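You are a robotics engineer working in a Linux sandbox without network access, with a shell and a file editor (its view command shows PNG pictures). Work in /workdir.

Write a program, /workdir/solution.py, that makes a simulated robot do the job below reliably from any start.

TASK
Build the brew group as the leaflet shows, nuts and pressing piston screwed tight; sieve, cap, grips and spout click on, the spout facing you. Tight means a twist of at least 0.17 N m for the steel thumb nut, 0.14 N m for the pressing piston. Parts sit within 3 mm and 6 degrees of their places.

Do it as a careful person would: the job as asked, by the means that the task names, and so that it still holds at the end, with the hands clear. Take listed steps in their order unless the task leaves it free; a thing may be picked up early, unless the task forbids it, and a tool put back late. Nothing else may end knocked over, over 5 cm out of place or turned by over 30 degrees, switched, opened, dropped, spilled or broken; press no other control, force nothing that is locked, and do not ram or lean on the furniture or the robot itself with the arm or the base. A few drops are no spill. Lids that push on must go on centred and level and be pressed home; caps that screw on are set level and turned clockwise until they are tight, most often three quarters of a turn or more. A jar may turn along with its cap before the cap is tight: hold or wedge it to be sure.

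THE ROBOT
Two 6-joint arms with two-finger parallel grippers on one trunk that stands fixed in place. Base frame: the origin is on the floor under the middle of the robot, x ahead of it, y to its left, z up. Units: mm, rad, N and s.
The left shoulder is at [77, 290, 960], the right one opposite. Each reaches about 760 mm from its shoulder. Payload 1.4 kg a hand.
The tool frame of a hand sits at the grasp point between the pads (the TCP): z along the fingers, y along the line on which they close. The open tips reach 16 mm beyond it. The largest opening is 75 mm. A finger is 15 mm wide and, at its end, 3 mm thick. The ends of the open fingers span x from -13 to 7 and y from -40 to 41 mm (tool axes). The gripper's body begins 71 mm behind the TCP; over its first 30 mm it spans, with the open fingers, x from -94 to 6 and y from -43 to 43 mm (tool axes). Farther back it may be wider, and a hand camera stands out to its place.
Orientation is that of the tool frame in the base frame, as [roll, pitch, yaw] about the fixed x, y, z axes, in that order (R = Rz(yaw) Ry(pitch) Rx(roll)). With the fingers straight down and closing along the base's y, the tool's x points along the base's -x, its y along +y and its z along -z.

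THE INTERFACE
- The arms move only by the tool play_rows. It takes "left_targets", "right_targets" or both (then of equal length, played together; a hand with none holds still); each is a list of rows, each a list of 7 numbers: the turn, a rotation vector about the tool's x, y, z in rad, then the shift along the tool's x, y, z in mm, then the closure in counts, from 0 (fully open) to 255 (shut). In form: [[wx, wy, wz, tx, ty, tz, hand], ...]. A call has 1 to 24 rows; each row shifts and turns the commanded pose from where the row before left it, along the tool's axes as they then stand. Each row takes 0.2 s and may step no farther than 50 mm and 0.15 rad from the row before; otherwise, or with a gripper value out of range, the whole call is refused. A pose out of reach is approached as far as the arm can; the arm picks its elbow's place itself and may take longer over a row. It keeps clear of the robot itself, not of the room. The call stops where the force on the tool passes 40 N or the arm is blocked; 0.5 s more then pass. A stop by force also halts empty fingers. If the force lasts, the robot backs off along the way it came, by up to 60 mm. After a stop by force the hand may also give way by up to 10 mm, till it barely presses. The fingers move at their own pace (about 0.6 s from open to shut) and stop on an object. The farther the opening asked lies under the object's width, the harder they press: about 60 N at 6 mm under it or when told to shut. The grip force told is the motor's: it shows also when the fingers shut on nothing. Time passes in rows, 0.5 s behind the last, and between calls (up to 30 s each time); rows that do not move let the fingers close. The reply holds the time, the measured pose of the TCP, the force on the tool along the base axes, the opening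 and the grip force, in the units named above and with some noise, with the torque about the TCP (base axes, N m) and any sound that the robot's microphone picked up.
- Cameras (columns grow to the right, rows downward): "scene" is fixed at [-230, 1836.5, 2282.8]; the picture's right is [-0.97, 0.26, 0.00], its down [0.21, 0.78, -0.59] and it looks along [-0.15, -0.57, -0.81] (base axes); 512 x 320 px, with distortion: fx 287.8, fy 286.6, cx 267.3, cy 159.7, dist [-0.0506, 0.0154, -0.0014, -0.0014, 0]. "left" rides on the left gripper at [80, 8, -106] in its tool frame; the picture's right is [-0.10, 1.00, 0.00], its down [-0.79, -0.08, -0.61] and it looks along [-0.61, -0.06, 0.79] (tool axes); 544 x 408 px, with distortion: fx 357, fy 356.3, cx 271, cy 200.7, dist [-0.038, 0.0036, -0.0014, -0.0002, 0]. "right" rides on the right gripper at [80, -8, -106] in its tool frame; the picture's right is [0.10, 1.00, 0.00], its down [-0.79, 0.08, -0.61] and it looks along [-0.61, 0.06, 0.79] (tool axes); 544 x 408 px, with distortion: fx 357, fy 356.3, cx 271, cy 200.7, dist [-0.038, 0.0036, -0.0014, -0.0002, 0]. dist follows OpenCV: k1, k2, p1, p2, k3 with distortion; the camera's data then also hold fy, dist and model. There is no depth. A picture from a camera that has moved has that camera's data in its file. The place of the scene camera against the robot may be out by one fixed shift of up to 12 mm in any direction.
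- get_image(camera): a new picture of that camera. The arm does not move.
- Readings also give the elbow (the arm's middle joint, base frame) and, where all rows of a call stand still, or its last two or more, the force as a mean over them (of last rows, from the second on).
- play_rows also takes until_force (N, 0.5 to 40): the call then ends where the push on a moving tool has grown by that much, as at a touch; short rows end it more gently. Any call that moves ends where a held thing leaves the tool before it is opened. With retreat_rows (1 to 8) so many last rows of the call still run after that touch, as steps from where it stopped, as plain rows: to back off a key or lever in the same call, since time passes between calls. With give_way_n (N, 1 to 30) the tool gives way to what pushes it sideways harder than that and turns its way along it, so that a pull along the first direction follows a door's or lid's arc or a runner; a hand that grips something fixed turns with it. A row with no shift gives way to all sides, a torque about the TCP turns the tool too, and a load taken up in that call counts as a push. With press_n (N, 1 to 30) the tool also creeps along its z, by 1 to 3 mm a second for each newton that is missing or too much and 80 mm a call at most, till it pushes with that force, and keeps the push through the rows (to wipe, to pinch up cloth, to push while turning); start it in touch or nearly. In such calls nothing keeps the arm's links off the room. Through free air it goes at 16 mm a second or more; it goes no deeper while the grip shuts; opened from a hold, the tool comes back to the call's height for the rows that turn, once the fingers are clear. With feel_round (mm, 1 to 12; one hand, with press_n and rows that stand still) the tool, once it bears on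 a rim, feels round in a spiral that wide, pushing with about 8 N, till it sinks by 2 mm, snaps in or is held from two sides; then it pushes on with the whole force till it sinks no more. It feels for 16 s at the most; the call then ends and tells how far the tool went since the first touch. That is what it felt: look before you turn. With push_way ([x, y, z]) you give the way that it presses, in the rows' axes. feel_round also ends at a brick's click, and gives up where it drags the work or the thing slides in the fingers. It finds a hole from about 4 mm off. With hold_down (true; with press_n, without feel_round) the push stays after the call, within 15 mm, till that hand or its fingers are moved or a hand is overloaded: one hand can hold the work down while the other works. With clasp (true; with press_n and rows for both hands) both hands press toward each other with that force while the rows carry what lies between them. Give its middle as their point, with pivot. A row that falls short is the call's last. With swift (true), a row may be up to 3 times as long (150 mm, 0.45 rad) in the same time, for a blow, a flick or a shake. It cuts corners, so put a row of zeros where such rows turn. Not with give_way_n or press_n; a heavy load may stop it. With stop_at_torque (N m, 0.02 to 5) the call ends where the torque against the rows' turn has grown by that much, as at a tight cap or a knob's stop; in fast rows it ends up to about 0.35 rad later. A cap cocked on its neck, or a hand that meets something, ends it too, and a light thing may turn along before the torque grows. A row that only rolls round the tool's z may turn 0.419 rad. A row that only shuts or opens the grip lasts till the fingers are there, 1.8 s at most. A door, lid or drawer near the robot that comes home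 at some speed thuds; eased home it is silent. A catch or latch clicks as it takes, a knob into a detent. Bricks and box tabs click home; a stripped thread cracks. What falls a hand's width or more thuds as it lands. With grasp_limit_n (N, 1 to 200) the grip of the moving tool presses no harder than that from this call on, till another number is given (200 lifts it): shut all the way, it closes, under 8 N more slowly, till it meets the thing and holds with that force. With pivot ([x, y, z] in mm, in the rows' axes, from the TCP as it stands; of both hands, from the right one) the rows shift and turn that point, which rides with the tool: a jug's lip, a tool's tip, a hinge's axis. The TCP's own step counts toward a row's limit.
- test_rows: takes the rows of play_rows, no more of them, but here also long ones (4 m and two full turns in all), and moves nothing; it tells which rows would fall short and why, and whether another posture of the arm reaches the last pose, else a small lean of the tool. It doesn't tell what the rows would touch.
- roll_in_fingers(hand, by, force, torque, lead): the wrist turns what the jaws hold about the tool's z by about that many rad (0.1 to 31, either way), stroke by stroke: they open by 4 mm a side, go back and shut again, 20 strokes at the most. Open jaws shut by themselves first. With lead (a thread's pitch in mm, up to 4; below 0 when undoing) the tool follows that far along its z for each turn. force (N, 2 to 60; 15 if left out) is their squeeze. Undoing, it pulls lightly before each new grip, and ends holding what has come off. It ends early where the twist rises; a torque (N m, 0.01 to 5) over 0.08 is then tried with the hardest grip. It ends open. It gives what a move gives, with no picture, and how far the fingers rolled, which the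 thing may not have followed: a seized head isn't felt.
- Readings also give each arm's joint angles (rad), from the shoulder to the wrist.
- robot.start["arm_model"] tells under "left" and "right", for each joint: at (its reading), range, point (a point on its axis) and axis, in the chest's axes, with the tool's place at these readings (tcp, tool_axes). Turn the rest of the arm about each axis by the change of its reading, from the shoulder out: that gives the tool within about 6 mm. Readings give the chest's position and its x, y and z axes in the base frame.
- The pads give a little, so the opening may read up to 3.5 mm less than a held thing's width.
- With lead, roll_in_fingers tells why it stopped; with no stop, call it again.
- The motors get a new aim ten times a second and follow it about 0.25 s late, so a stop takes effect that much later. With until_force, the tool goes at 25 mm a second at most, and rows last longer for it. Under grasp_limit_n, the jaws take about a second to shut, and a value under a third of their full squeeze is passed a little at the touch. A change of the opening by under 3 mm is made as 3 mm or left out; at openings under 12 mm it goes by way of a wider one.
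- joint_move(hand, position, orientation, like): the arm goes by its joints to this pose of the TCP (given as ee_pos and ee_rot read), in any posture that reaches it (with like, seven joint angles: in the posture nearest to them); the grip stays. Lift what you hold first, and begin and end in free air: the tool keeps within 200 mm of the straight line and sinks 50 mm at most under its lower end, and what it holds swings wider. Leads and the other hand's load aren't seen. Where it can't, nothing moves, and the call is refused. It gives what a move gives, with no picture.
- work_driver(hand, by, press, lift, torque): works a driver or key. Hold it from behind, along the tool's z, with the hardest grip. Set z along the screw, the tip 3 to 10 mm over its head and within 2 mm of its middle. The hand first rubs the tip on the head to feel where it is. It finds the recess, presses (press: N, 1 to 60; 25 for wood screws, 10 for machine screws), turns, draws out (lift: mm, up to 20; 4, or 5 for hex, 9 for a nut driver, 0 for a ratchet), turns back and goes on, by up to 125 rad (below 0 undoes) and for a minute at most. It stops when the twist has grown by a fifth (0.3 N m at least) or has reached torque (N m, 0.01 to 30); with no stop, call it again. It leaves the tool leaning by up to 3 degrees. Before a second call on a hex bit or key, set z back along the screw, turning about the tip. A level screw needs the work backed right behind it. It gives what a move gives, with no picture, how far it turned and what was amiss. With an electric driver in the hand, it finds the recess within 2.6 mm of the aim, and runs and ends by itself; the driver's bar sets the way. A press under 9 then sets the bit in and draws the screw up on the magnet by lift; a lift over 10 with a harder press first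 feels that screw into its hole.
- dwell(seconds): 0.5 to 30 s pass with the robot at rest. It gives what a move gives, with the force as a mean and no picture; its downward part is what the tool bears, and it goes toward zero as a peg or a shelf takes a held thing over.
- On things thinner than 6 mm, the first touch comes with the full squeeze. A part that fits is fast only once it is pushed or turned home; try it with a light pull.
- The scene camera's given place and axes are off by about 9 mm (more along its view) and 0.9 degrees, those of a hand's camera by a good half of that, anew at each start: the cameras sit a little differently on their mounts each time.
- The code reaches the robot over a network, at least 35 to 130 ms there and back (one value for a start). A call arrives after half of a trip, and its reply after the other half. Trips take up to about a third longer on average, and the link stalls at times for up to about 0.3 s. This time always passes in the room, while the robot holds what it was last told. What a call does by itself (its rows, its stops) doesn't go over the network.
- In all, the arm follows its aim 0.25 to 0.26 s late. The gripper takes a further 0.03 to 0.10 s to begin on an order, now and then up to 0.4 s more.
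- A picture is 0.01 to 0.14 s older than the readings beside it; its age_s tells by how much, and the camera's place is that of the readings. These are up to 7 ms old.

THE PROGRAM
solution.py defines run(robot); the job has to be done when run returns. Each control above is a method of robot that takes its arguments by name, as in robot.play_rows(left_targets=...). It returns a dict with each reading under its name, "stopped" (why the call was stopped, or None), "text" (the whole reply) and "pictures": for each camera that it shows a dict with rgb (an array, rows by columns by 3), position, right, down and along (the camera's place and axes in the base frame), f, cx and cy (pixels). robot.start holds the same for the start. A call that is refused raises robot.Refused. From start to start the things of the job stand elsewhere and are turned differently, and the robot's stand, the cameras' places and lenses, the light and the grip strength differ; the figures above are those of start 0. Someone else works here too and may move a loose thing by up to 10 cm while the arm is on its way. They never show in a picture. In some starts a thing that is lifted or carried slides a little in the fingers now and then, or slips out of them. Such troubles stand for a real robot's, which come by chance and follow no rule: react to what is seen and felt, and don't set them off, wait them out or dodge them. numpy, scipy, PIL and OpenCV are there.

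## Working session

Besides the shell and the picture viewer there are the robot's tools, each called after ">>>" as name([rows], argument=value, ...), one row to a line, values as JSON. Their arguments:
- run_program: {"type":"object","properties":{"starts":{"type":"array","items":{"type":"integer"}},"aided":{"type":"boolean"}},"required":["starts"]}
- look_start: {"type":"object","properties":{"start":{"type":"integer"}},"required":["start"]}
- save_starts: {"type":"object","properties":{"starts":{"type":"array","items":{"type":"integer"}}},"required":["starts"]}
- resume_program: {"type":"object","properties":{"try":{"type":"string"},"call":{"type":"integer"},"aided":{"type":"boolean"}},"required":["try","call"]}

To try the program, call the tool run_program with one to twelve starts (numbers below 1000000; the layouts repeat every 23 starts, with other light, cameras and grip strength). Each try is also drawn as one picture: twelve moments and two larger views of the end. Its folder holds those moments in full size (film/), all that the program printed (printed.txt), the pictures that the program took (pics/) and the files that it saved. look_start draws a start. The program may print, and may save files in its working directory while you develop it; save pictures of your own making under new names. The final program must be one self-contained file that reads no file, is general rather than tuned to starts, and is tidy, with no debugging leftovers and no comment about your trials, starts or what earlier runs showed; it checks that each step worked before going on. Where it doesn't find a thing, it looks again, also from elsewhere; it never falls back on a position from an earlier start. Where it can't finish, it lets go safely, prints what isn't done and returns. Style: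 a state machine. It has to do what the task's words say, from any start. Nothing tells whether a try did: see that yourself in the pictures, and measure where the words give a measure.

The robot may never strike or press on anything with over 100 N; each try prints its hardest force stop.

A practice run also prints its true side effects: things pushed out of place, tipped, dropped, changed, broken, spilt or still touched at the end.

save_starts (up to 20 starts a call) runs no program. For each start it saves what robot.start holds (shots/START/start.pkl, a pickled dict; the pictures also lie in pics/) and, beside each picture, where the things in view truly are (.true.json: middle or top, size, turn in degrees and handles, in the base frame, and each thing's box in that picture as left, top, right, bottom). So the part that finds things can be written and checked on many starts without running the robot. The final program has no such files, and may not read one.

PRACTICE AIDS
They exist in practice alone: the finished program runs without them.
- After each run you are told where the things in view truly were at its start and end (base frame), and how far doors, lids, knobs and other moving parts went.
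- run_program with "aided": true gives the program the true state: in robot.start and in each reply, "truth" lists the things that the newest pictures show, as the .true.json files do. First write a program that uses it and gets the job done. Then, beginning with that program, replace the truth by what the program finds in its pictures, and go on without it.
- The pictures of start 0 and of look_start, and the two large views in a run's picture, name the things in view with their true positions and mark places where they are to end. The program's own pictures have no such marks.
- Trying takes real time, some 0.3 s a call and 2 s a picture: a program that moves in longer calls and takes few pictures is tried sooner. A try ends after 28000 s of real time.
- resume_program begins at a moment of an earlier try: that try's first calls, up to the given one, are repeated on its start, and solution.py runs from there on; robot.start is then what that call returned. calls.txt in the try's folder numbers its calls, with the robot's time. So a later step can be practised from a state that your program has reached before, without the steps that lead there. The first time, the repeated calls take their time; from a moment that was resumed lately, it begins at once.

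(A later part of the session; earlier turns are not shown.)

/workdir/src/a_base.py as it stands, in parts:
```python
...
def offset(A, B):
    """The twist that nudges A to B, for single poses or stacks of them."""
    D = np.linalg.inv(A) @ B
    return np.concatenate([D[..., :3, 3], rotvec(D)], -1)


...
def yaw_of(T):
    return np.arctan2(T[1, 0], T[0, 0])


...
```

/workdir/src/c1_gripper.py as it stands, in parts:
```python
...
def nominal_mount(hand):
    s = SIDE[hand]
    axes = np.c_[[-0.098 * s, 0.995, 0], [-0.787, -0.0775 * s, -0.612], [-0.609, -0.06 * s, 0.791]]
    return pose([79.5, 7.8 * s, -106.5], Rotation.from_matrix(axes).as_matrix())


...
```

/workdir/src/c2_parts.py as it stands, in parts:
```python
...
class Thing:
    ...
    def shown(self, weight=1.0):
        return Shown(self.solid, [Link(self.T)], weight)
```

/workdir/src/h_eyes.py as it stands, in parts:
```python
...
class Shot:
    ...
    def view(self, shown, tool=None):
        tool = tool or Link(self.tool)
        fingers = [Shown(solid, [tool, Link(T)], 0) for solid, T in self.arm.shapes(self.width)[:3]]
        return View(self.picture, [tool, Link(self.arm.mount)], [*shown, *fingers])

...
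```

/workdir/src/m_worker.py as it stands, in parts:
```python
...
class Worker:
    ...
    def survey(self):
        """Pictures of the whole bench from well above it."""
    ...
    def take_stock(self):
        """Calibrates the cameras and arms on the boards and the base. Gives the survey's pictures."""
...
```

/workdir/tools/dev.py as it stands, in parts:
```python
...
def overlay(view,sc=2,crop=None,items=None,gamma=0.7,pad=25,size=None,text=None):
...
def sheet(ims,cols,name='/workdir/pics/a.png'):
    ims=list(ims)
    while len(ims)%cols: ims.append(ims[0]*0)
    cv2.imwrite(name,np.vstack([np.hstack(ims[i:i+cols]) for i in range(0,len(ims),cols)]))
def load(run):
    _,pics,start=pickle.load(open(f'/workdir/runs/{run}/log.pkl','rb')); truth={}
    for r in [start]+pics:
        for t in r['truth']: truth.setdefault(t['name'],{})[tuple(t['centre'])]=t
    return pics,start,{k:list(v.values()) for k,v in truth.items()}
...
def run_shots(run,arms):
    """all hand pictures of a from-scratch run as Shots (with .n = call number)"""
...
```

View /workdir/pics/a.png

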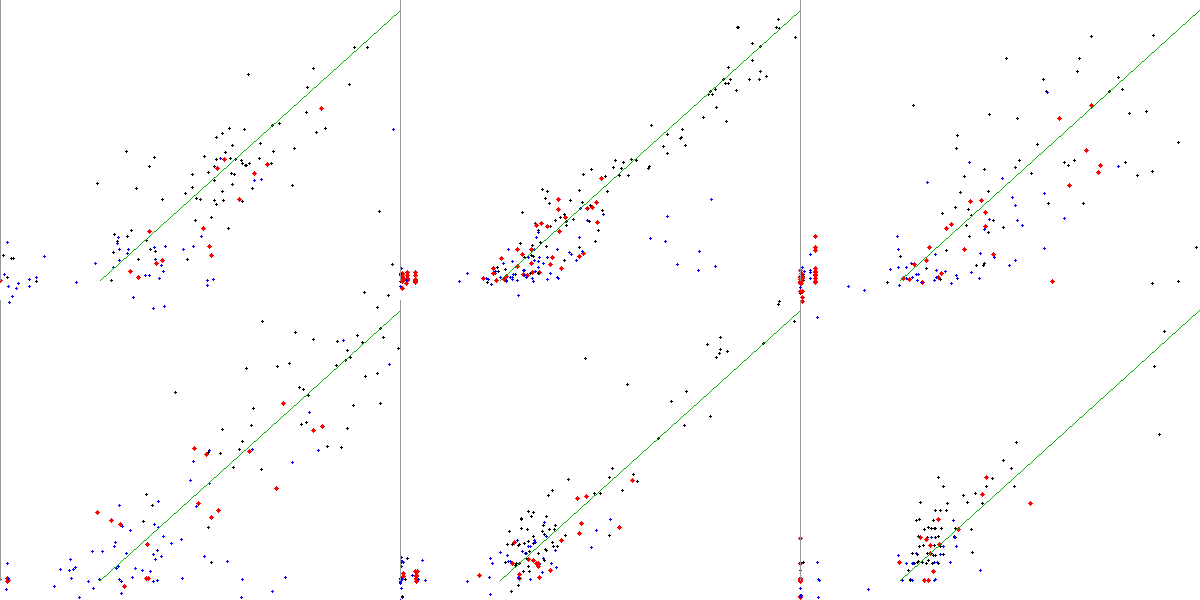

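```bash
cd /workdir; cat src/h_eyes.py src/i_find.py src/g_bench.py
```

```text
# ---------------------------------------------------------------- pictures from the hands, and calibration

MODEL_NOISE = np.diag(sigmas(0.6, 0.15) ** 2)
COLOURS = {  # weights of the terms in colour_terms
    "table": (18.2, -70.8, 44.8, -2.8, 208.7, 70.9, -8.9, -100.2, -35.8, -0.8),
    "wood": (-0.8, 77.6, -77.9, -13.6, -206.0, -29.4, -6.7, -53.7, 13.2, 5.3),
    "light": (5.6, 50.7, 65.5, 8.6, -115.4, -121.6, -32.8, -1.2, -27.9, -3.9),
    "dark": (-0.5, 19.8, -6.3, 7.0, -129.4, -131.5, -22.9, -24.9, 19.2, 1.0),
    "green": (-12.2, -104.6, -133.4, 9.6, 116.2, 147.5, 9.5, -10.4, 25.4, -0.9),
    "orange": (15.3, -50.5, -12.8, -17.8, -10.9, -59.7, 51.6, 44.8, 21.6, 2.4),
    "brown": (-24.7, 135.5, 48.4, 7.4, -23.2, 21.3, -32.2, 3.4, -17.4, 1.2),
    "brass": (11.6, -42.2, -17.4, -6.5, -42.9, 106.2, 21.5, 105.0, -14.2, -2.7),
    "blue": (-3.6, -15.2, 51.5, 6.1, 36.1, -150.5, 6.5, 39.0, 35.7, -0.3),
    "red": (-8.9, -0.4, 37.8, 2.0, 166.7, 146.8, 14.3, -2.0, -19.8, -1.3),
}


def colour_features(picture):
    """Red and blue against green, and brightness, all on a log scale."""
    return cv2.transform(np.log(picture.smooth + 8), np.array([[1, -1, 0], [0, -1, 1], [0.3, 0.5, 0.2]]))


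def colour_terms(picture, tint):
    u, v, light = cv2.split(colour_features(picture) - np.float32([*tint, 0]))
    d = 6 - light
    u, v = u / d, v / d
    return np.stack([np.ones_like(u), u, v, d, u * u, u * v, u * d, v * v, v * d, d * d])


def table_tint(pictures):
    """The colour of the table as one camera renders it: the greenest dense cluster of hues."""
    colours = np.concatenate([colour_features(picture)[::6, ::6].reshape(-1, 3) for picture in pictures])
    hues = colours[colours[:, 2] > 4.6, :2]
    tint = np.median(hues[hues[:, 0] <= np.percentile(hues[:, 0], 25)], 0)
    for _ in range(3):
        tint = np.median(hues[(abs(hues - tint) < [0.025, 0.07]).all(1)], 0)
    return tint


class Shot:
    """A picture with the state of the arm that took it."""

    def __init__(self, picture, arm):
        self.picture, self.arm, self.bent, self.width = picture, arm, arm.bent, arm.width
        self.locate()

    def locate(self):
        """Takes up the arm's latest calibration."""
        self.tool = self.arm.true_pose(self.bent)
        self.camera = self.tool @ self.arm.mount

    def view(self, shown, tool=None):
        tool = tool or Link(self.tool)
        fingers = [Shown(solid, [tool, Link(T)], 0) for solid, T in self.arm.shapes(self.width)[:3]]
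        return View(self.picture, [tool, Link(self.arm.mount)], [*shown, *fingers])

    def screens(self, things, point, radius):
        """Those of the things that may hide some of a ball from the camera."""
        line = np.linspace(point, self.camera[:3, 3], 30)
        return [thing.shown(0) for thing in things
                if np.linalg.norm(line - thing.middle, axis=1).min() < thing.solid.radius + radius]

    def free(self):
        """One where the hand does not cover the picture, else zero."""
        free = np.ones((self.picture.height, self.picture.width), np.uint8)
        for solid, T in self.arm.shapes(self.width)[:3]:
            for piece in solid.pieces:
                if isinstance(piece, Hull):
                    pixels = self.picture.project(apply(inv(self.arm.mount) @ T, piece.corners))
                    cv2.fillConvexPoly(free, cv2.convexHull(pixels.round().astype(np.int32)), 0)
        return cv2.erode(free, np.ones((7, 7)), borderValue=0)

    def palette(self):
        odds = np.tensordot(np.float32(list(COLOURS.values())), colour_terms(self.picture, self.arm.tint), 1)
        odds = np.exp((odds - odds.max(0)).clip(-20))
        return dict(zip(COLOURS, (odds * (255 / odds.sum(0))).astype(np.uint8) * self.free))

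    def colours(self, *names):
        """For each pixel, how likely it has one of these colours."""
        return sum(self.palette[name] for name in names) / np.float32(255)

    def colours_at(self, pixels, names):
        return sum(self.picture.sample(pixels, self.palette[name]) / 255 for name in names)

    def pixels(self, points):
        return self.picture.project(apply(inv(self.camera).astype(np.float32), np.float32(points)))

    def floor_points(self, step):
        """Where the rays of a coarse grid of pixels meet the level of the table."""
        pixels = np.stack(np.meshgrid(*[np.arange(step / 2 - 0.5, size, step) for size in self.free.shape[::-1]]), -1)
        rays, eye = self.picture.rays(pixels) @ self.camera[:3, :3].T, self.camera[:3, 3]
        return (eye + rays * (TABLE - eye[2]) / rays[:, 2:].clip(None, -0.01)).reshape(*pixels.shape[:2], 3)

    def uncovered(self, things):
        """One where neither the hand nor one of the things covers the picture."""
        free = self.free.copy()
        for thing in things:
            pixels = self.pixels(apply(thing.T, thing.solid.cloud))
            columns, rows = pixels[self.picture.inside(pixels)].round().astype(int).T
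            if len(rows):
                dots = np.ones_like(free)
                dots[rows, columns] = 0
                free &= cv2.erode(dots, None, iterations=1 + int(750 / np.linalg.norm(self.camera[:3, 3] - thing.middle)))
        return free

    def at(self, points, image):
        """What an image of this shot holds at points of the room; its rim stands for all that is out of view."""
        return self.picture.sample(self.pixels(points), image)


class BoardPicture:
    """A picture in which the only edges are those from wood, inside, to table, outside."""

    def __init__(self, shot):
        self.picture, self.masks = shot.picture, np.dstack([shot.colours("wood"), shot.colours("table")])

    def __getattr__(self, name):
        return getattr(self.picture, name)

    def nearest_edges(self, pixels, normals, reach):
        steps = np.arange(-reach - 6, reach + 7)
        masks = cv2.blur(self.sample(pixels[:, None] + steps[:, None] * normals[:, None], self.masks), (13, 1))
        worth = masks[:, :-12, 0] * masks[:, 12:, 1]
        return steps[6 + worth.argmax(1)], (2 * worth.max(1) - 0.7).clip(0, 1)


def fit_mount(arm, shots):
    """Finds where the camera sits on its hand from the outline of the fingers."""
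    nominal = nominal_mount(arm.hand)
    outlines = [(shot.picture, *finger_outline(arm.hand, shot.width)) for shot in shots]

    def traced(picture, points, tangents, mount):
        pixels, onward = picture.project(apply(inv(mount), [points, points + 0.05 * tangents]))
        return pixels, unit((onward - pixels)[:, ::-1] * [1, -1])

    span = np.arange(-12, 12.1, 1.5)
    shifts, scores = np.array(list(itertools.product(span, span, 1.6 * span))), 0
    for picture, points, tangents in outlines:
        field = picture.sample(picture.project(apply(inv(nominal), points) - shifts[:, None]), picture.field(3))
        scores = scores + (field * doubled(traced(picture, points, tangents, nominal)[1])).sum((1, 2))
    mount = nominal @ pose(shifts[scores.argmax()])
    for reach in (8, 6, 4, 3, 2, 1.5, 1.5):
        normal = np.diag(sigmas((3, 3, 6), 0.3) ** -2)
        pull = normal @ offset(mount, nominal)
        for outline in outlines:
            pixels, normals = traced(*outline, mount)
            miss, clear = outline[0].nearest_edges(pixels, normals, reach)
            J = np.array([((traced(*outline, nudge(mount, 1e-4 * e))[0] - pixels) * normals).sum(1) for e in np.eye(6)]) / 1e-4
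            weighted = J * outline[0].inside(pixels) * clear ** 2 / (1 + (miss / (0.4 * reach)) ** 2)
            normal, pull = normal + weighted @ J.T, pull + weighted @ miss
        mount = nudge(mount, np.linalg.solve(normal, pull))
    arm.mount = mount


def colour_plan(shots, name):
    """For each cell of the plan, the share of the pictures that show a colour there, and their number."""
    seen = sum(shot.at(PLAN, shot.free) for shot in shots)
    return sum(shot.at(PLAN, shot.colours(name)) for shot in shots) / (seen + 0.3), seen


def rough_boards(shots):
    """Where the two boards lie, to a few centimetres."""
    (wood, _), (table, _) = colour_plan(shots, "wood"), colour_plan(shots, "table")
    score = cv2.blur(wood - 3 * table, (67, 73)) + 3 * cv2.blur(table, (93, 97))
    score[(PLAN[..., 0] < 340) | (PLAN[..., 0] > 620)] = -9
    boards = []
    for kind, low, high in (("parts board", 150, 520), ("fittings board", -420, -40)):
        band = np.where((PLAN[..., 1] > low) & (PLAN[..., 1] < high), score, -9)
        boards.append(Thing(kind, pose(PLAN.reshape(-1, 3)[band.argmax()])))
    return boards


class Sighting:
    """Where one picture puts the hand against a landmark, and how surely."""

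    def __init__(self, shot, landmark, others, reaches, picture=None):
        self.shot, self.landmark = shot, landmark
        tool, item = Link(shot.tool, sigmas(8, 3)), landmark.shown()
        view = shot.view([item] + [thing.shown(0) for thing in others if thing is not landmark], tool)
        view.picture = picture or shot.picture
        fit([view], reaches, 200)
        self.support, self.count = view.support(item)
        self.tool = inv(landmark.T) @ tool.T
        self.weight = np.linalg.inv(np.linalg.cholesky(tool.covariance * reaches[-1] ** 2 + MODEL_NOISE))


def calibrate(arms, sightings):
    """Adjusts the arms' errors and the landmarks' places until they agree with the sightings."""
    landmarks = {sighting.landmark: sighting.landmark.T for sighting in sightings}
    groups = [[sighting for sighting in sightings if sighting.shot.arm is arm] for arm in arms]
    start = np.ravel([(arm.errors - ERROR_MEAN) / ERROR_SPREAD for arm in arms])

    def misses(x):
        for (landmark, T), move in zip(landmarks.items(), x[len(start):].reshape(-1, 3)):
            landmark.T = T @ standing(50 * move[0], 50 * move[1], 0, 0.2 * move[2])
        found = [x]
        for arm, group, errors in zip(arms, groups, x[:len(start)].reshape(len(arms), -1)):
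            arm.calibrate(ERROR_MEAN + errors * ERROR_SPREAD)
            if group:
                twists = offset([s.landmark.T @ s.tool for s in group], arm.true_pose(np.array([s.shot.bent for s in group])))
                found += [s.weight @ twist for s, twist in zip(group, twists)]
        return np.concatenate(found)

    misses(least_squares(misses, np.r_[start, np.zeros(3 * len(landmarks))], loss="soft_l1", f_scale=2, ftol=1e-4).x)


# ---------------------------------------------------------------- finding things

LYING_FLAT, LYING_ANYHOW = sigmas((5, 5, 0.1), (0.1, 0.1, 12)), sigmas((5, 5, 2), (8, 8, 12))
IN_HOLDER = sigmas((2, 2, 0.1), 1)


def painted(kind, points):
    """Which points of a part bear its telling colour."""
    return points[:, 2] > (31 if kind == "locking pin" else -1)


@functools.cache
def probes(kind, count=48):
    """Points spread evenly over a part's coloured faces."""
    cloud = SOLIDS[kind].cloud[painted(kind, SOLIDS[kind].cloud)]
    chosen, gaps = [], np.linalg.norm(cloud - cloud.mean(0), axis=1) + 1000
    for _ in range(count):
        chosen.append(cloud[gaps.argmax()])
        gaps = np.minimum(gaps, np.linalg.norm(cloud - chosen[-1], axis=1))
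    return np.array(chosen)


def lean_of(kind, T):
    lean = angle_between(T[:3, 2], Z)
    return min(lean, np.pi - lean) if kind in EITHER_WAY_UP else lean


def likeness(kind, shot, view, item):
    """How well a picture bears out a fitted part (0 to 1), and the number of edge points that tell."""
    edges = view.edges(item, 200)
    if len(edges[0]) < 10:
        return 0.0, 0
    _, pixels, normals = view.traced(item, edges)
    miss, clear = shot.picture.nearest_edges(pixels, normals, 2)
    on_edge = np.average(clear * np.exp(-(miss / 1.2) ** 2), weights=np.where(edges[3], 1, 0.4))
    rim = edges[3] & painted(kind, edges[0])
    eye = apply(inv(chained(item.links)), chained(view.camera)[:3, 3])
    beside = edges[0] + 1.5 * edges[2]
    rim[rim] = ~item.solid.hides((2 * beside - eye)[rim], eye)
    inside, outside = shot.colours_at([pixels - 2 * normals, pixels + 2.5 * normals], PAINT[kind])
    return (on_edge + ((inside - outside) * rim).sum() / (rim.sum() + 3)) / 2, len(pixels)


def fit_thing(kind, T, shots, others, spread, reaches=(6, 5, 4, 3, 2, 1.5)):
    """Fits a part near a pose to some pictures. Gives its likeness and pose."""
    solid = SOLIDS[kind]
    place = Link(pose(apply(T, solid.middle)), spread)
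    item = Shown(solid, [place, Link(inv(place.T) @ T)])
    views = [shot.view([item] + shot.screens(others, place.T[:3, 3], solid.radius), Link(shot.tool, sigmas(0.25, 0.02)))
             for shot in shots]
    fit(views, reaches, 160)
    scores, counts = np.transpose([likeness(kind, shot, view, item) for shot, view in zip(shots, views)])
    counts *= [(300 / np.linalg.norm(shot.camera[:3, 3] - place.T[:3, 3])) ** 2 for shot in shots]
    return scores @ counts / (counts.sum() + 10), chained(item.links)


def label_contrast(T, shots):
    """How much print the pictures show where the base, in this pose, has its label."""
    points = apply(T, list(itertools.product(np.arange(-80, -12.0), (-55, -53, -51, -49), [10.4])))
    contrasts = []
    for shot in shots:
        seen = (shot.at(points, shot.free) > 0) & ~shot.view([Thing("base", T).shown()]).hidden(points)
        if seen.mean() > 0.4:
            grey = shot.at(points[seen], shot.picture.smooth).mean(1)
            contrasts.append(np.ptp(np.percentile(grey, (20, 80))) / grey.mean())
    return np.median(contrasts) if contrasts else 0.1


def refit_base(T, shots, others, turns=(0,), moves=((0, 0),)):
    """Likeness and pose of the base near a pose."""
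    return max((fit_thing("base", shift(*move) @ T @ turn(Z, yaw * DEG), shots, others, LYING_FLAT, (14, 12, 9, 7, 5, 3, 2, 1.5))
                for move in moves for yaw in turns), key=first)


class Search:
    """Looks for things in a set of pictures: by their colours first, then by their edges."""

    def __init__(self, bench, shots, known):
        self.bench, self.shots, self.known = bench, shots, list(known)
        self.free = {shot: shot.uncovered(known) & ~on_plan(bench.foreign, shot.floor_points(4)).repeat(4, 0).repeat(4, 1)
                     for shot in shots}
        self.votes = {}

    def add(self, thing):
        self.known.append(thing)
        for shot in self.shots:
            self.free[shot] &= shot.uncovered([thing])

    def evidence(self, points, shots):
        """The share of the pictures that show the colour sought at each point."""
        votes = sum(np.float32(shot.at(points, self.votes[shot])) for shot in shots)
        return votes[..., 0] / (votes[..., 1] + 75)

    def best_shots(self, point, radius, most):
        """Near and clear views of a place, from different sides."""
        points = point + 0.5 * radius * np.array(list(itertools.product((-1, 0, 1), (-1, 0, 1), [0])))
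        ways = np.array([shot.camera[:3, 3] - point for shot in self.shots])
        worth = np.array([shot.at(points, self.free[shot]).mean() for shot in self.shots]) / np.linalg.norm(ways, axis=1)
        chosen = []
        while len(chosen) < most and worth.max() > 1 / 1500:
            chosen.append(worth.argmax())
            worth *= (0.5 + np.linalg.norm(unit(ways) - unit(ways[chosen[-1]]), axis=1)).clip(0, 1)
            worth[chosen] = 0
        return [self.shots[k] for k in chosen]

    def spots(self, kind, count, near, within):
        """Where the colour of a part is densest."""
        solid, ground = SOLIDS[kind], self.bench.ground(PLAN)[..., None] - TABLE
        size = np.ptp(solid.extremes, axis=0)
        levels = [self.evidence(PLAN + (ground + z) * Z, self.shots) for z in np.arange(7, np.clip(size[2], 8, 60), 13)]
        density = cv2.GaussianBlur(sum(np.power(levels, 3)), (0, 0), np.sort(size)[1] / 3 / CELL)
        density[self.bench.foreign | ~IN_REACH | (np.linalg.norm(PLAN[..., :2] - near[:2], axis=2) > within)] = 0
        for _ in range(count):
            peak = np.unravel_index(density.argmax(), density.shape)
            if density[peak] > 0.015:
                yield PLAN[peak] + ground[peak] * Z
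            density[np.linalg.norm(PLAN - PLAN[peak], axis=2) < solid.radius + 10] = 0

    def best_cover(self, kind, T, reach, yaws, shots):
        """Of the poses round T, the one that covers most of the colour sought."""
        points = apply(T, probes(kind))
        centre, span = points.mean(0), np.linspace(-reach, reach, 5)
        moves = np.array([shift(x, y) @ pose(centre) for x in span for y in span])[:, None]
        moves = (moves @ np.array([turn(Z, yaw * DEG) @ pose(-centre) for yaw in yaws])).reshape(-1, 4, 4)
        cover = (self.evidence(points @ moves[:, :3, :3].transpose(0, 2, 1) + moves[:, None, :3, 3], shots) ** 2).mean(1)
        return cover.max(), moves[cover.argmax()] @ T

    def guesses(self, kind, spot, shots):
        """The likeliest poses near a spot, over all the ways that a part can lie."""
        radius, found = SOLIDS[kind].radius, []
        around = spot + radius * np.array(list(itertools.product(*[np.linspace(-0.6, 0.6, 9)] * 2, [0])))
        levels = np.arange(self.bench.ground(around).min(), 757, 7.7) if self.bench.uneven(around) else spot[2:]
        for rest in rests(kind):
            yaws = np.arange(0, 360 / len(symmetries(kind)) if abs(rest[2, 2]) > 0.99 else 360, 15)
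            centred = pose((spot - apply(rest, probes(kind)).mean(0)) * [1, 1, 0]) @ rest
            for sector, level in itertools.product(np.array_split(yaws, -(-len(yaws) // 12)), levels):
                _, T = self.best_cover(kind, shift(z=level) @ centred, 3 + radius / 4, sector, shots)
                cover, T = self.best_cover(kind, T, 1 + radius / 12, (-5, 0, 5), shots)
                found.append((cover * (1 - 0.06 * lean_of(kind, T)), T))
        found.sort(key=first, reverse=True)
        return [T for cover, T in found[:6] if cover > max(0.06, 0.75 * found[0][0])]

    def fitted(self, kind, T, shots):
        """A guess fitted as it lies flat, or as it leans where there is something to lean on."""
        reaches = (12, 9) * (SOLIDS[kind].radius > 50).item() + (6, 5, 4, 3, 2, 1.5)
        score, T = fit_thing(kind, T, shots, self.known, LYING_FLAT, reaches)
        points = apply(T, SOLIDS[kind].cloud)
        if kind != "base" and self.bench.uneven(points):
            leaning = fit_thing(kind, T, shots, self.known, LYING_ANYHOW, (6, 6) + reaches)
            score, T = leaning if leaning[0] > score + 0.03 else (score, T)
        elif abs(points[:, 2].min() - self.bench.ground(points).min()) > 4:
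            score -= 0.3
        return score - 0.03 * lean_of(kind, T) * (kind != "locking pin"), T

    def find(self, kind, near=np.zeros(3), within=2000):
        """The likeness and pose of the best match for a part."""
        self.votes = {shot: np.dstack([sum(shot.palette[name] for name in PAINT[kind]) * free, 255 * free])
                      for shot, free in self.free.items()}
        best = 0.0, None
        for T in self.bench.racked(kind):
            middle = apply(T, SOLIDS[kind].middle)
            shots = self.best_shots(middle, SOLIDS[kind].radius, 4)
            vacant = all(np.linalg.norm(thing.middle - middle) > 15 for thing in self.known)
            if shots and vacant and np.linalg.norm((middle - near)[:2]) < within:
                score, T = fit_thing(kind, T, shots, self.known, IN_HOLDER)
                best = max(best, (score + 0.15, T), key=first)
        for spot in self.spots(kind, 7, near, within) if best[0] < 0.55 else ():
            shots = self.best_shots(spot + SOLIDS[kind].radius / 3 * Z, SOLIDS[kind].radius, 4)
            fits = [self.fitted(kind, T, shots) for T in self.guesses(kind, spot, shots)] if shots else []
            trace('     ', kind, spot, len(shots), [(round(s, 2), round(lean_of(kind, T) / DEG)) for s, T in fits], level=2)
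            best = max([best, *fits], key=first)
            if best[0] > 0.6:
                break
        return best


# ---------------------------------------------------------------- what stands on the bench

CELL = 4.0
PLAN = np.stack(np.meshgrid(np.arange(120, 900, CELL), np.arange(-640, 780, CELL), TABLE, indexing="ij"), -1)[:, :, 0]
IN_REACH = np.any([np.linalg.norm((PLAN - shoulder)[..., :2], axis=2) < 710 for shoulder in SHOULDERS.values()], 0)


def cells_of(points):
    cells = ((np.asarray(points)[..., :2] - PLAN[0, 0, :2]) / CELL).round().astype(int)
    return cells[..., 0].clip(0, PLAN.shape[0] - 1), cells[..., 1].clip(0, PLAN.shape[1] - 1)


def on_plan(values, points):
    return values[cells_of(points)]


def depth_in(mask):
    """How far inside a mask on the plan each cell lies."""
    return CELL * cv2.distanceTransform(np.uint8(mask), cv2.DIST_L2, 5)


class Bench:
    def __init__(self, boards, table, seen):
        """Takes the share of table colour and the number of views for each cell of the plan."""
        self.boards, self.things = boards, []
        self.holders = np.concatenate([apply(board.T, HOLDERS[board.kind].cloud) for board in boards])
        between = ((PLAN[..., 1] < boards[0].T[1, 3]) & (PLAN[..., 1] > boards[1].T[1, 3])
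                   & (abs(PLAN[..., 0] - np.mean([board.T[0, 3] for board in boards]) - 20) < 165))
        ours = (table > 0.6) | between | (self.ground(PLAN, 4) > TABLE)
        foreign = cv2.morphologyEx(np.uint8(~ours), cv2.MORPH_OPEN, np.ones((19, 19))) > 0
        corner = np.percentile(PLAN[~foreign], 0.5, axis=0)
        taken = foreign & (seen > 0) & (PLAN[..., 0] > corner[0] + 150) & (PLAN[..., 1] > corner[1] + 40)
        self.clutter = TABLE + taken * (35 + 2.2 * depth_in(taken)).clip(0, 330)
        self.room = depth_in(~foreign)
        self.foreign = (self.room < 10) & (self.ground(PLAN) == TABLE)

    def racked(self, kind):
        """The poses that parts of a kind have in their holders."""
        return [self.boards[0].T @ T for T in RACKED.get(kind, ())]

    def ground(self, points, margin=0.0):
        """The height of the table or board under each point."""
        over = [(abs(apply(inv(board.T), points)[..., :2]) < BOARD_HALF + margin).all(-1) for board in self.boards]
        return np.where(np.any(over, 0), BOARD_TOP, TABLE)

    def uneven(self, points, margin=3.0):
        """Whether a board's edge or a holder lies under the points."""
        step = self.ground(points, margin).max() > self.ground(points, -margin).min()
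        return step or cKDTree(points[:, :2]).query(self.holders[:, :2], distance_upper_bound=margin + 2)[0].min() < np.inf
```

```bash
cd /workdir; cat >> tools/dev.py <<'E'
def offline_worker(run):
    """a Worker whose survey() gives the recorded survey pictures of a run"""
    class R: start=pickle.load(open('/workdir/shots/0/start.pkl','rb'))
    w=Worker(R); shots=run_shots(run,w.arms)[:18]; w.survey=lambda: shots; w.body.rest=w.body.follow=lambda *a,**k: None
    return w,shots
E
cat > fitm/s1.py <<'E'
exec(open('/workdir/tools/dev.py').read())
VERBOSE=2
w,shots=offline_worker(sys.argv[1])
try: w.take_stock()
except Trouble as e: print(e)
for a in w.arms: print(a.errors*np.r_[[1000]*6,1,1,1,1000,1000],offset(nominal_mount(a.hand),a.mount),a.tint)
print([(b.T[:2,3],yaw_of(b.T)/DEG) for b in w.bench.boards])
ims=[overlay(s.view([b.shown() for b in w.bench.boards]),0.5,text=str(k)) for k,s in enumerate(shots)]
sheet(ims,5)
E
python3 fitm/s1.py 018_start1
```

```text
   0       base [560.0, 60.0, 740.0] 4 [(0.17, 0), (0.21, 0)]
   0       base [608.0, -256.0, 748.0] 4 [(0.19, 0), (-0.13, 0), (-0.19, 0), (-0.17, 0), (0.05, 0), (-0.26, 0)]
   0       base [576.0, 284.0, 748.0] 4 [(-0.24, 0), (-0.22, 0), (-0.2, 0), (0.06, 0), (-0.2, 0), (0.06, 0)]
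   0       base [760.0, 188.0, 740.0] 3 [(0.1, 0), (0.05, 0)]
   0       base [484.0, -324.0, 748.0] 4 [(-0.24, 0), (-0.24, 0), (0.03, 0), (-0.26, 0), (0.04, 0), (-0.25, 0)]
   0       base [576.0, -80.0, 740.0] 4 [(0.1, 0), (-0.22, 0), (-0.24, 0), (-0.23, 0), (0.05, 0), (-0.23, 0)]
   0       base [480.0, 176.0, 740.0] 4 [(0.05, 0), (0.09, 0), (-0.21, 0), (-0.22, 0), (-0.25, 0), (-0.23, 0)]
the base was not found
[ -2.74  36.74 -13.15 -20.04  10.01  12.28  -2.15  -0.24   1.58   1.08 -19.75] [ 0.92  1.63  8.14 -0.   -0.    0.  ] [-0.07 -0.07]
[ -5.01  14.75   6.64  17.38  15.57  48.98   2.13   0.22   1.87  -3.25 -24.82] [-4.11 -2.19 -5.99 -0.01  0.01 -0.  ] [-0.05 -0.06]
[(array([474.81, 338.52]), -0.32285496606368785), (array([ 493.03, -246.09]), 2.9646084473219187)]
```

View /workdir/pics/a.png

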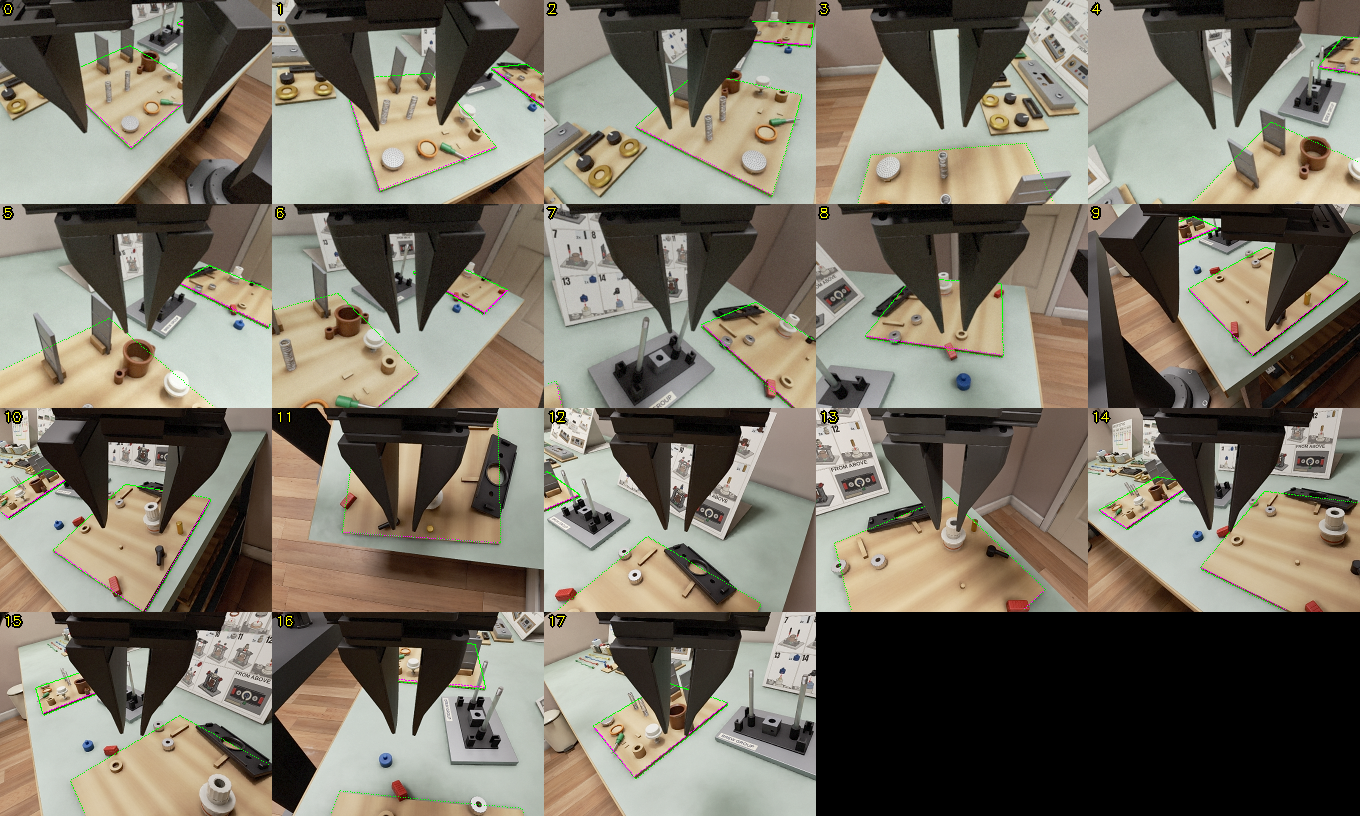

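```bash
cd /workdir; cat src/j_space.py src/k_grasp.py
```

```text
# ---------------------------------------------------------------- free space, paths and viewpoints

TRUNK = (box((-140, 130), (-385, 385), (900, 962)), box((-60, 45), (-45, 45), (0, 2000)))
AMPLE = 20.0
HAND_CORNERS = np.r_[PALM.extremes[::4], CAMERA_ARM.pieces[1].corners, [(-94, y, -54) for y in (-45, 45)]]


def hand_pose(p, heading, pitch=0.0, lean=0.0):
    """Fingers down and their backs toward the heading, then pitched toward the heading."""
    return pose(p) @ turn(Z, heading) @ turn(X, lean) @ turn(Y, np.pi - pitch)


def parking(arm):
    return arm.joints_for(hand_pose((290, 440 * SIDE[arm.hand], 990), 0.2 * SIDE[arm.hand]))


class Space:
    """What one arm has to keep clear of."""

    def __init__(self, arm, bench, but=None, balls=(), graze=2.0):
        """Balls cover the other arm. The fingertips may graze the floor by some millimetres: the arm yields."""
        self.arm, self.bench, self.balls, self.graze = arm, bench, list(balls), graze
        clouds = [thing.cloud for thing in bench.things if thing is not but and thing is not arm.held]
        self.points = np.concatenate([bench.holders, *clouds])
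        self.tree = cKDTree(self.points)

    def gap(self, solid, T, points):
        """How far a solid is from the points, up to what is ample."""
        local = apply(inv(T), points)
        local = local[(abs(local - solid.middle) < solid.half + AMPLE).all(1)]
        return solid.distance(local).min() if len(local) else AMPLE

    def height(self, points):
        """How far the lowest of the points is above the table, the boards and the foreign things."""
        floor = on_plan(self.bench.clutter, points)
        if points[:, 2].min() < BOARD_TOP + 2 * AMPLE:
            floor = np.maximum(floor, self.bench.ground(points, 2))
        return (points[:, 2] - floor).min()

    def clearance(self, q, width=None):
        """The room round the arm, its hand and what it holds. The larger parts count as larger than they are."""
        arm, T = self.arm, self.arm.true_pose(q)
        centres, radii = arm.balls(q)
        gaps = [AMPLE, (self.tree.query(centres[5:12], distance_upper_bound=100)[0] - radii[5:12]).min() - 5,
                self.height(centres[5:12] - radii[5:12, None] * (Z - 0.7 * X))]
        gaps += [(piece.distance(centres[7:]) - radii[7:]).min() - 5 for piece in TRUNK]
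        gaps += [(np.linalg.norm(centres[:, None] - c, axis=2) - radii[:, None] - r).min() - 25 for c, r in self.balls]
        if min(gaps) < 0:
            return min(gaps)
        low, high = (centres - radii[:, None])[12:].min(0) - AMPLE, (centres + radii[:, None])[12:].max(0) + AMPLE
        points = self.points[self.points[:, 2] > low[2]]
        points = points[((points > low) & (points < high)).all(1)]
        for (solid, place), margin, graze in zip(arm.shapes(width), (0, 0, 4, 4), (self.graze, self.graze, -4, -4)):
            gaps += [self.gap(solid, T @ place, points) - margin, self.height(apply(T @ place, solid.extremes)) + graze]
        if arm.held:
            cloud = apply(T @ arm.in_hand, arm.held.solid.cloud[::3])
            gaps += [self.tree.query(cloud, distance_upper_bound=AMPLE)[0].min() - 2, self.height(cloud)]
            gaps += [(np.linalg.norm(cloud[::5, None] - c, axis=2) - r).min() for c, r in self.balls]
        return min(gaps)

    def passable(self, a, b, ends, margin):
        """Whether a straight joint path is free. Near the ends of the whole way it may be as tight as they are."""
        path = np.array(stepped(self.arm.hand, [a, b], 12, 0.08))
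        for q in path[np.argsort(np.arange(len(path)) * 0.618 % 1)]:
            here = self.arm.true_pose(q)[:3, 3]
            if self.clearance(q) < min(margin, *[gap - 1.5 + 0.12 * np.linalg.norm(here - end) for end, gap in ends]):
                return False
        return True

    def over(self, q):
        """Postures above a posture, some of them drawn back toward the shoulder."""
        T = self.arm.true_pose(q)
        back = unit((SHOULDERS[self.arm.hand] - T[:3, 3]) * [1, 1, 0])
        moves = [up * Z + inward * back for up, inward in ((35, 0), (80, 0), (40, 60), (140, 0), (110, 70), (190, 60), (190, 150))]
        moves += [-60 * T[:3, 2], (0, 90 * SIDE[self.arm.hand], 12), (60, 170 * SIDE[self.arm.hand], 90)]
        postures = self.arm.rough_joints(np.array([pose(move) @ T for move in moves]))
        postures[:, 3] = postures[:, 3].clip(-1.48, 1.48)
        return [*postures[leeway(postures) > 0.03], q - [0, 0.3, 0, 0, 0, 0]]

    def path(self, goal, patient=True):
        """A free way from where the arm is to a goal, or None. Where the usual postures fail, random ones join them."""
        ends, home = np.array([self.arm.q, goal]), parking(self.arm)
        nodes = [*ends, *self.over(ends[0]), *self.over(goal), *[np.r_[q[0], home[1:]] for q in ends]]
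        for count in (0, 60, 150) if patient else (0,):
            moves = RANDOM.normal(0, 50, (count, 3)) + 40 * Z
            scattered = [self.arm.rough_joints(pose(move) @ self.arm.true_pose(q)) for move in moves for q in ends]
            nodes += [q for q in scattered if leeway(q) > 0.05 and self.clearance(q) > 6][:count // 3]
            if (way := self.shortest(np.array(nodes), 5 if count else 12)) is not None:
                return way
        return None

    def shortest(self, nodes, margin):
        """The shortest free way from the first posture to the second, or None."""
        ends = [(self.arm.true_pose(q)[:3, 3], self.clearance(q)) for q in nodes[:2]]
        lengths = np.linalg.norm((nodes[:, None] - nodes) * [4, 4, 3, 2, 2, 1], axis=2) + 0.2
        ways, done = [(0.0, 0.0, [0])], set()
        while ways:
            _, length, way = heapq.heappop(ways)
            if way[-1] in done or len(way) > 1 and not self.passable(*nodes[way[-2:]], ends, margin):
                continue
            if way[-1] == 1:
                return nodes[way[1:]]
            done.add(way[-1])
            for k in set(range(len(nodes))) - done:
                heapq.heappush(ways, (length + lengths[way[-1], k] + lengths[k, 1] * (k != 1), length + lengths[way[-1], k], way + [k]))
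        return None

    def viewpoint(self, points, distance, cameras=(), elevation=50, screens=()):
        """A posture from which the hand's camera sees the points well, and from another side than other cameras."""
        arm, middle = self.arm, points.mean(0)
        sight = unit([0, -0.14, 1])
        options = np.array(list(itertools.product(range(-165, 180, 15), range(-30, 55, 10), (1, 1.2, 1.5, 1.9))))
        poses = np.array([hand_pose(middle, heading * DEG, pitch * DEG) @ pose(-apply(arm.mount, scale * distance * sight))
                          for heading, pitch, scale in options])
        postures, eyes = arm.rough_joints(poses), (poses @ arm.mount)[:, :3, 3]
        costs = 1.5 * np.log(options[:, 2]) + abs(60 - options[:, 1] - elevation) / 90 + 0.05 * abs(postures[:, 5])
        for camera in cameras:
            costs += 1.5 * (unit(eyes - middle) @ unit(camera[:3, 3] - middle)) ** 4
        best = np.inf, None
        for k in np.argsort(costs):
            if costs[k] < best[0] and leeway(postures[k]) > 0.07 and self.clearance(postures[k], WIDEST) > 14:
                hidden = View(None, [Link(pose(eyes[k]))], screens).hidden(points).mean()
                best = min(best, (costs[k] + 2 * hidden, postures[k]), key=first)
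        return best


# ---------------------------------------------------------------- grasps

HOLDS = {  # where the fingers may close on a part: point, direction, width, how far the tips reach past, and a cost
    "ejector piston": [((0, 0, 41.5), X, 29.5, 3.5, 0), ((0, 0, 31.6), X, 37.6, 6, 0.3)],
    "locking pin": [((0, 0, 53), X, 13.9, 2, 0), ((0, 0, 50), X, 13.9, -0.5, 0.4), ((0, 0, 30.1), Z, 60.2, 3, 2)],
    "piston ring": [((0, 0, 3), X, 39, 4, 0), ((0, 0, 4), X, 39, 2.5, 0.5)],
    "sieve": [((0, 0, 4), X, 37.8, 3.5, 0), ((0, 0, 4), X, 37.8, 2, 0.5)],
    "cylinder": [((0, 0, 41), Y, 52, 7, 0), ((0, 0, 26), Y, 47.1, 6, 0.7)],
    "spring": [((0, 0, 50), X, 13.4, 6, 0), ((0, 0, 42), X, 13.4, 4, 0.5)],
    "side frame": [((0, 0, 94), Y, 51.8, 10, 0.3), ((0, 0, 80), Y, 51.8, 1.5, 1)] + [((0, y, 96), X, 5.8, 4, 0) for y in (-19, 19)],
    "head plate": [((x, 0, 8), Y, 56, 4, abs(x) / 40) for x in (0, -25, 25, -50, 50)]
    + [((x, 0, 7), X, 58, 2, 2) for x in (-47, 47)] + [((x, 0, 12.5), X, 5.4, 1, 2.5) for x in (-TAB_X, TAB_X)],
    "thumb nut": [((0, 0, 10), X, 24.6, 4, 0)],
    "pressing piston": [((0, 0, 52), X, 27.8, 7, 0), ((0, 0, 27.7), X, 46, 6, 1.5)],
    "plunger": [((0, 0, 26), X, 11.8, 4, 0), ((0, 0, 22), X, 11.8, 3, 0.5), ((0, 0, 15), Z, 30, 3, 2)],
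    "cap": [((0, 0, 8), X, 23.9, 5, 0)],
    "spout": [((0, 0, 10), X, 15.8, 6, 0), ((0, -12, 14.1), Y, 39.8, 2.5, 1)],
    "grip": [((0, 0, 7.3), Y, 30, 4, 0), ((0, 0, 7.3), X, 14, 4, 0.3)],
}
Grasp = collections.namedtuple("Grasp", "T width cost")
Move = collections.namedtuple("Move", "cost arm grasp pick opening goal")


@functools.cache
def grasps(kind):
    """The tool poses, in a part's frame, that hold it with nothing but the pads touching."""
    found, tilts = [], np.arange(-180, 180, 6 if kind == "locking pin" else 10) * DEG
    for point, axis, width, depth, cost in HOLDS[kind]:
        down = X if axis[2] else -Z
        for sign, tilt in itertools.product((1, -1) if kind in NOT_ROUND or axis[2] else (1,), tilts):
            T = pose(point, np.c_[np.cross(sign * axis, down), sign * axis, down]) @ turn(Y, tilt) @ shift(0.2 * depth - 1, 0, depth - TIP)
            cloud = apply(inv(T), SOLIDS[kind].cloud)
            margin = np.where(abs(cloud[:, 1]) > width / 2 + 1.2, 1.8, -0.4)
            fingers = min((FINGERS["left", s].distance(cloud - s * width / 2 * Y) - margin).min() for s in (1, -1))
            if fingers > 0 and cloud[cloud[:, 0] < 110, 2].min() > -56:
                found.append(Grasp(T, width, cost))
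    return found


def alike(kind, T):
    """All the poses in which a part lies just as it does at T."""
    if kind not in NOT_ROUND:
        T = T @ turn(Z, np.arctan2(T[2, 1], T[2, 0]) + np.pi / 2)
    poses = T @ symmetries(kind)
    if kind in EITHER_WAY_UP:
        poses = np.concatenate([poses, poses @ shift(z=2 * SOLIDS[kind].middle[2]) @ turn(X, np.pi)])
    return poses


def steady_rests(kind, now):
    """The rests to lay a part down in, none worse than its present one, each in the ways that differ to the fingers."""
    found = []
    for rest in rests(kind):
        rolls = kind not in NOT_ROUND and abs(rest[2, 2]) < 0.99
        steady = sum(falls_back(kind, rest, turn(axis, 7 * DEG) @ rest) for axis in (X, Y, -X, -Y)) >= 3
        if (steady or rolls) and lean_of(kind, rest) < lean_of(kind, now) + 20 * DEG:
            found += list(alike(kind, rest)[::1 if kind in NOT_ROUND else 12 if rolls else 24])
    return found


def strain(arm, tools, ways):
    """How awkward tool poses are for an arm that also has to get away from them along the ways; inf where it cannot."""
    postures = arm.rough_joints(tools)
    spare = np.min([leeway(postures)] + [leeway(arm.rough_joints(pose(way) @ tools)) + 0.03 for way in ways], 0)
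    lowest = (tools[..., 2, :3] @ HAND_CORNERS.T).min(-1) + tools[..., 2, 3]
    cost = (3 * (0.25 - spare).clip(0) + 0.08 * postures[..., 5] ** 2 + 0.3 * postures[..., 4] ** 2
            + 0.6 * np.arccos(-tools[..., 2, 2].clip(-1, 1)) ** 2 + 3 * tools[..., 2, 1] ** 2)
    return np.where((spare > 0.08) & (lowest > TABLE + 4) & (abs(tools[..., 2, 1]) < 0.5), cost, np.inf)


def tightness(space, tool, way, width):
    """The least clearance along a straight way from a tool pose."""
    least = AMPLE
    for share in np.linspace(0, 1, int(np.linalg.norm(way) / 18) + 2):
        least = min(least, space.clearance(space.arm.rough_joints(pose(share * way) @ tool), width))
        if least < 0:
            break
    return least


def cheapest(costs, surcharge, limit=np.inf, most=40):
    """The least cost and its index, where a surcharge that takes time to reckon is added as needed."""
    best = limit, None
    for k in np.argsort(costs)[:most]:
        if costs[k] < best[0] - 0.05:
            best = min(best, (costs[k] + surcharge(k), k), key=first)
    return best if best[1] is not None else (np.inf, None)


class Handling:
    """The ways in which the arms can take one part and bring it to its seat, or to a better place on the bench."""

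    def __init__(self, arms, bench, thing, step, seat, bold=False):
        """Bold picks may be a little askew, and may come down on a board's edge."""
        self.bench, self.thing, self.step, self.seat = bench, thing, step, seat
        self.kind, self.grasps = thing.kind, grasps(thing.kind)
        self.holds = np.array([grasp.T for grasp in self.grasps])[:, None]
        self.spaces = {arm: Space(arm, bench, thing, graze=9 if bold else 0.5) for arm in arms}
        self.pairs = list(itertools.product(arms, range(len(self.grasps))))
        self.way_in = (step.depth + 8) * seat[:3, 2]
        askew = [pose(thing.middle) @ turn(Z, yaw * DEG) @ pose(-thing.middle) for yaw in ((0, -12, 12) if bold else (0,))]
        self.picks = np.concatenate([T @ alike(self.kind, thing.T) for T in askew]) @ self.holds
        self.places = seat @ symmetries(self.kind) @ self.holds
        own = np.array([[grasp.cost] for grasp in self.grasps])
        tilt = np.arccos(-self.places[..., 2, 2].clip(-1, 1))
        self.pick_strain = {arm: strain(arm, self.picks, [LIFT * Z]) + own for arm in arms}
        self.place_strain = {arm: strain(arm, self.places, [self.way_in]) + step.fuss * tilt ** 2 for arm in arms}
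        self.pick, self.place = functools.cache(self.pick), functools.cache(self.place)

    def opening(self, arm, tool, width):
        """A surcharge for a tight spot, and how wide to open the fingers there."""
        best, space = (np.inf, 0), self.spaces[arm]
        if min(space.gap(solid, tool @ T, space.points) for spare in (0, 3) for solid, T in arm.shapes(width + 2 * spare)[:2]) < 0.5:
            return best
        for spare in (10, 6, 3.5):
            opening = min(width + 2 * spare, WIDEST)
            gap = tightness(space, tool, LIFT * Z, opening)
            best = min(best, (0.2 * max(5 - gap, 0) + 0.08 * (10 - spare) if gap > 0.5 else np.inf, opening))
            if gap > 4 or gap < -8:
                break
        return best

    def pick(self, arm, g):
        return cheapest(self.pick_strain[arm][g], lambda k: self.opening(arm, self.picks[g, k], self.grasps[g].width)[0])

    def place(self, arm, g):
        def surcharge(k):
            gap = tightness(self.spaces[arm], self.places[g, k], self.way_in, self.grasps[g].width + 2 * LET_GO)
            return 0.2 * max(4 - gap, 0) if gap > 0.5 else np.inf
        return cheapest(self.place_strain[arm][g], surcharge)

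    def move(self, cost, arm, g, goal):
        tool = self.picks[g, self.pick(arm, g)[1]]
        return Move(cost, arm, self.grasps[g], tool, self.opening(arm, tool, self.grasps[g].width)[1], goal)

    def to_seat(self):
        """The best move straight to the seat, or None."""
        least = np.array([self.pick_strain[arm][g].min() + self.place_strain[arm][g].min() for arm, g in self.pairs])
        cost, k = cheapest(least, lambda k: self.pick(*self.pairs[k])[0] + self.place(*self.pairs[k])[0] - least[k])
        if k is None:
            return None
        arm, g = self.pairs[k]
        return self.move(cost, arm, g, self.places[g, self.place(arm, g)[1]] @ inv(self.grasps[g].T))

    def free_spots(self, allowed):
        """Level places with room round them: one handy for each arm, and one between them."""
        bench, radius = self.bench, self.thing.solid.radius
        taken = np.zeros(PLAN.shape[:2], bool)
        taken[cells_of(next(iter(self.spaces.values())).points)] = True
        ground = bench.ground(PLAN)
        level = np.maximum(depth_in(ground > TABLE), depth_in(ground == TABLE))
        room = np.minimum(depth_in(~taken), bench.room - 10) - radius
        worth = np.where(allowed & (level > radius + 8) & (room > 12), 5 * room.clip(None, 50), -np.inf)
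        for anchor in ((430, 290), (430, -270), (400, 0)):
            cell = np.unravel_index((worth - np.linalg.norm(PLAN[..., :2] - anchor, axis=2)).argmax(), worth.shape)
            if np.isfinite(worth[cell]):
                yield np.r_[PLAN[cell][:2], ground[cell]]

    def prospects(self, poses):
        """What it would cost to bring the part to its seat from each of the poses; where it cannot be, how it leans."""
        tools = np.array([alike(self.kind, T) for T in poses])[:, None] @ self.holds
        own = np.array([grasp.cost for grasp in self.grasps])
        costs = [strain(arm, tools, [LIFT * Z]).min(2) + own + [self.place(arm, g)[0] for g in range(len(own))]
                 for arm in self.spaces]
        return np.minimum(np.min(costs, (0, 2)), 12 + 4 * lean_of(self.kind, poses[0]))

    def to_bench(self, allowed=True):
        """The best move to a place on the bench, or None. A part may be let go tilted where it drops into its rest."""
        options, extremes = [], self.thing.solid.extremes
        for spot, rest in itertools.product(self.free_spots(allowed), steady_rests(self.kind, self.thing.T)):
            poses = np.array([standing(*spot, yaw) @ rest for yaw in np.arange(0, 360, 20) * DEG])
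            round_ = self.kind not in NOT_ROUND and abs(rest[2, 2]) > 0.99
            after = np.resize(self.prospects(poses[:1] if round_ else poses), len(poses)) + 0.5 * lean_of(self.kind, rest)
            for arm, g in self.pairs:
                least, axis = self.pick_strain[arm][g].min(), (rest @ self.grasps[g].T)[:3, 1]
                for tilt in (0, -10, 10, -20, 20, -30, 30) if np.isfinite(least) and abs(axis[2]) < 0.5 else ():
                    tipped = turn(unit(axis * [1, 1, 0]), tilt * DEG) @ rest
                    if tilt == 0 or falls_back(self.kind, rest, turn(unit(axis * [1, 1, 0]), 1.4 * tilt * DEG) @ rest):
                        goals = poses @ inv(rest) @ shift(z=-apply(tipped, extremes)[:, 2].min()) @ tipped
                        costs = least + after + strain(arm, goals @ self.grasps[g].T, [LIFT * Z]) + abs(tilt) / 60
                        options += [(costs[k], arm, g, goals[k]) for k in np.argsort(costs)[:4] if np.isfinite(costs[k])]

        def surcharge(k):
            _, arm, g, goal = options[k]
            extra = self.pick(arm, g)[0] - self.pick_strain[arm][g].min()
            if np.isfinite(extra):
                gap = tightness(self.spaces[arm], goal @ self.grasps[g].T, LIFT * Z, min(self.grasps[g].width + 16, WIDEST))
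                extra += 0.2 * max(4 - gap, 0) if gap > 0.5 else np.inf
            return extra

        cost, k = cheapest(np.array([option[0] for option in options]), surcharge, most=600)
        return None if k is None else self.move(cost, *options[k][1:])
```

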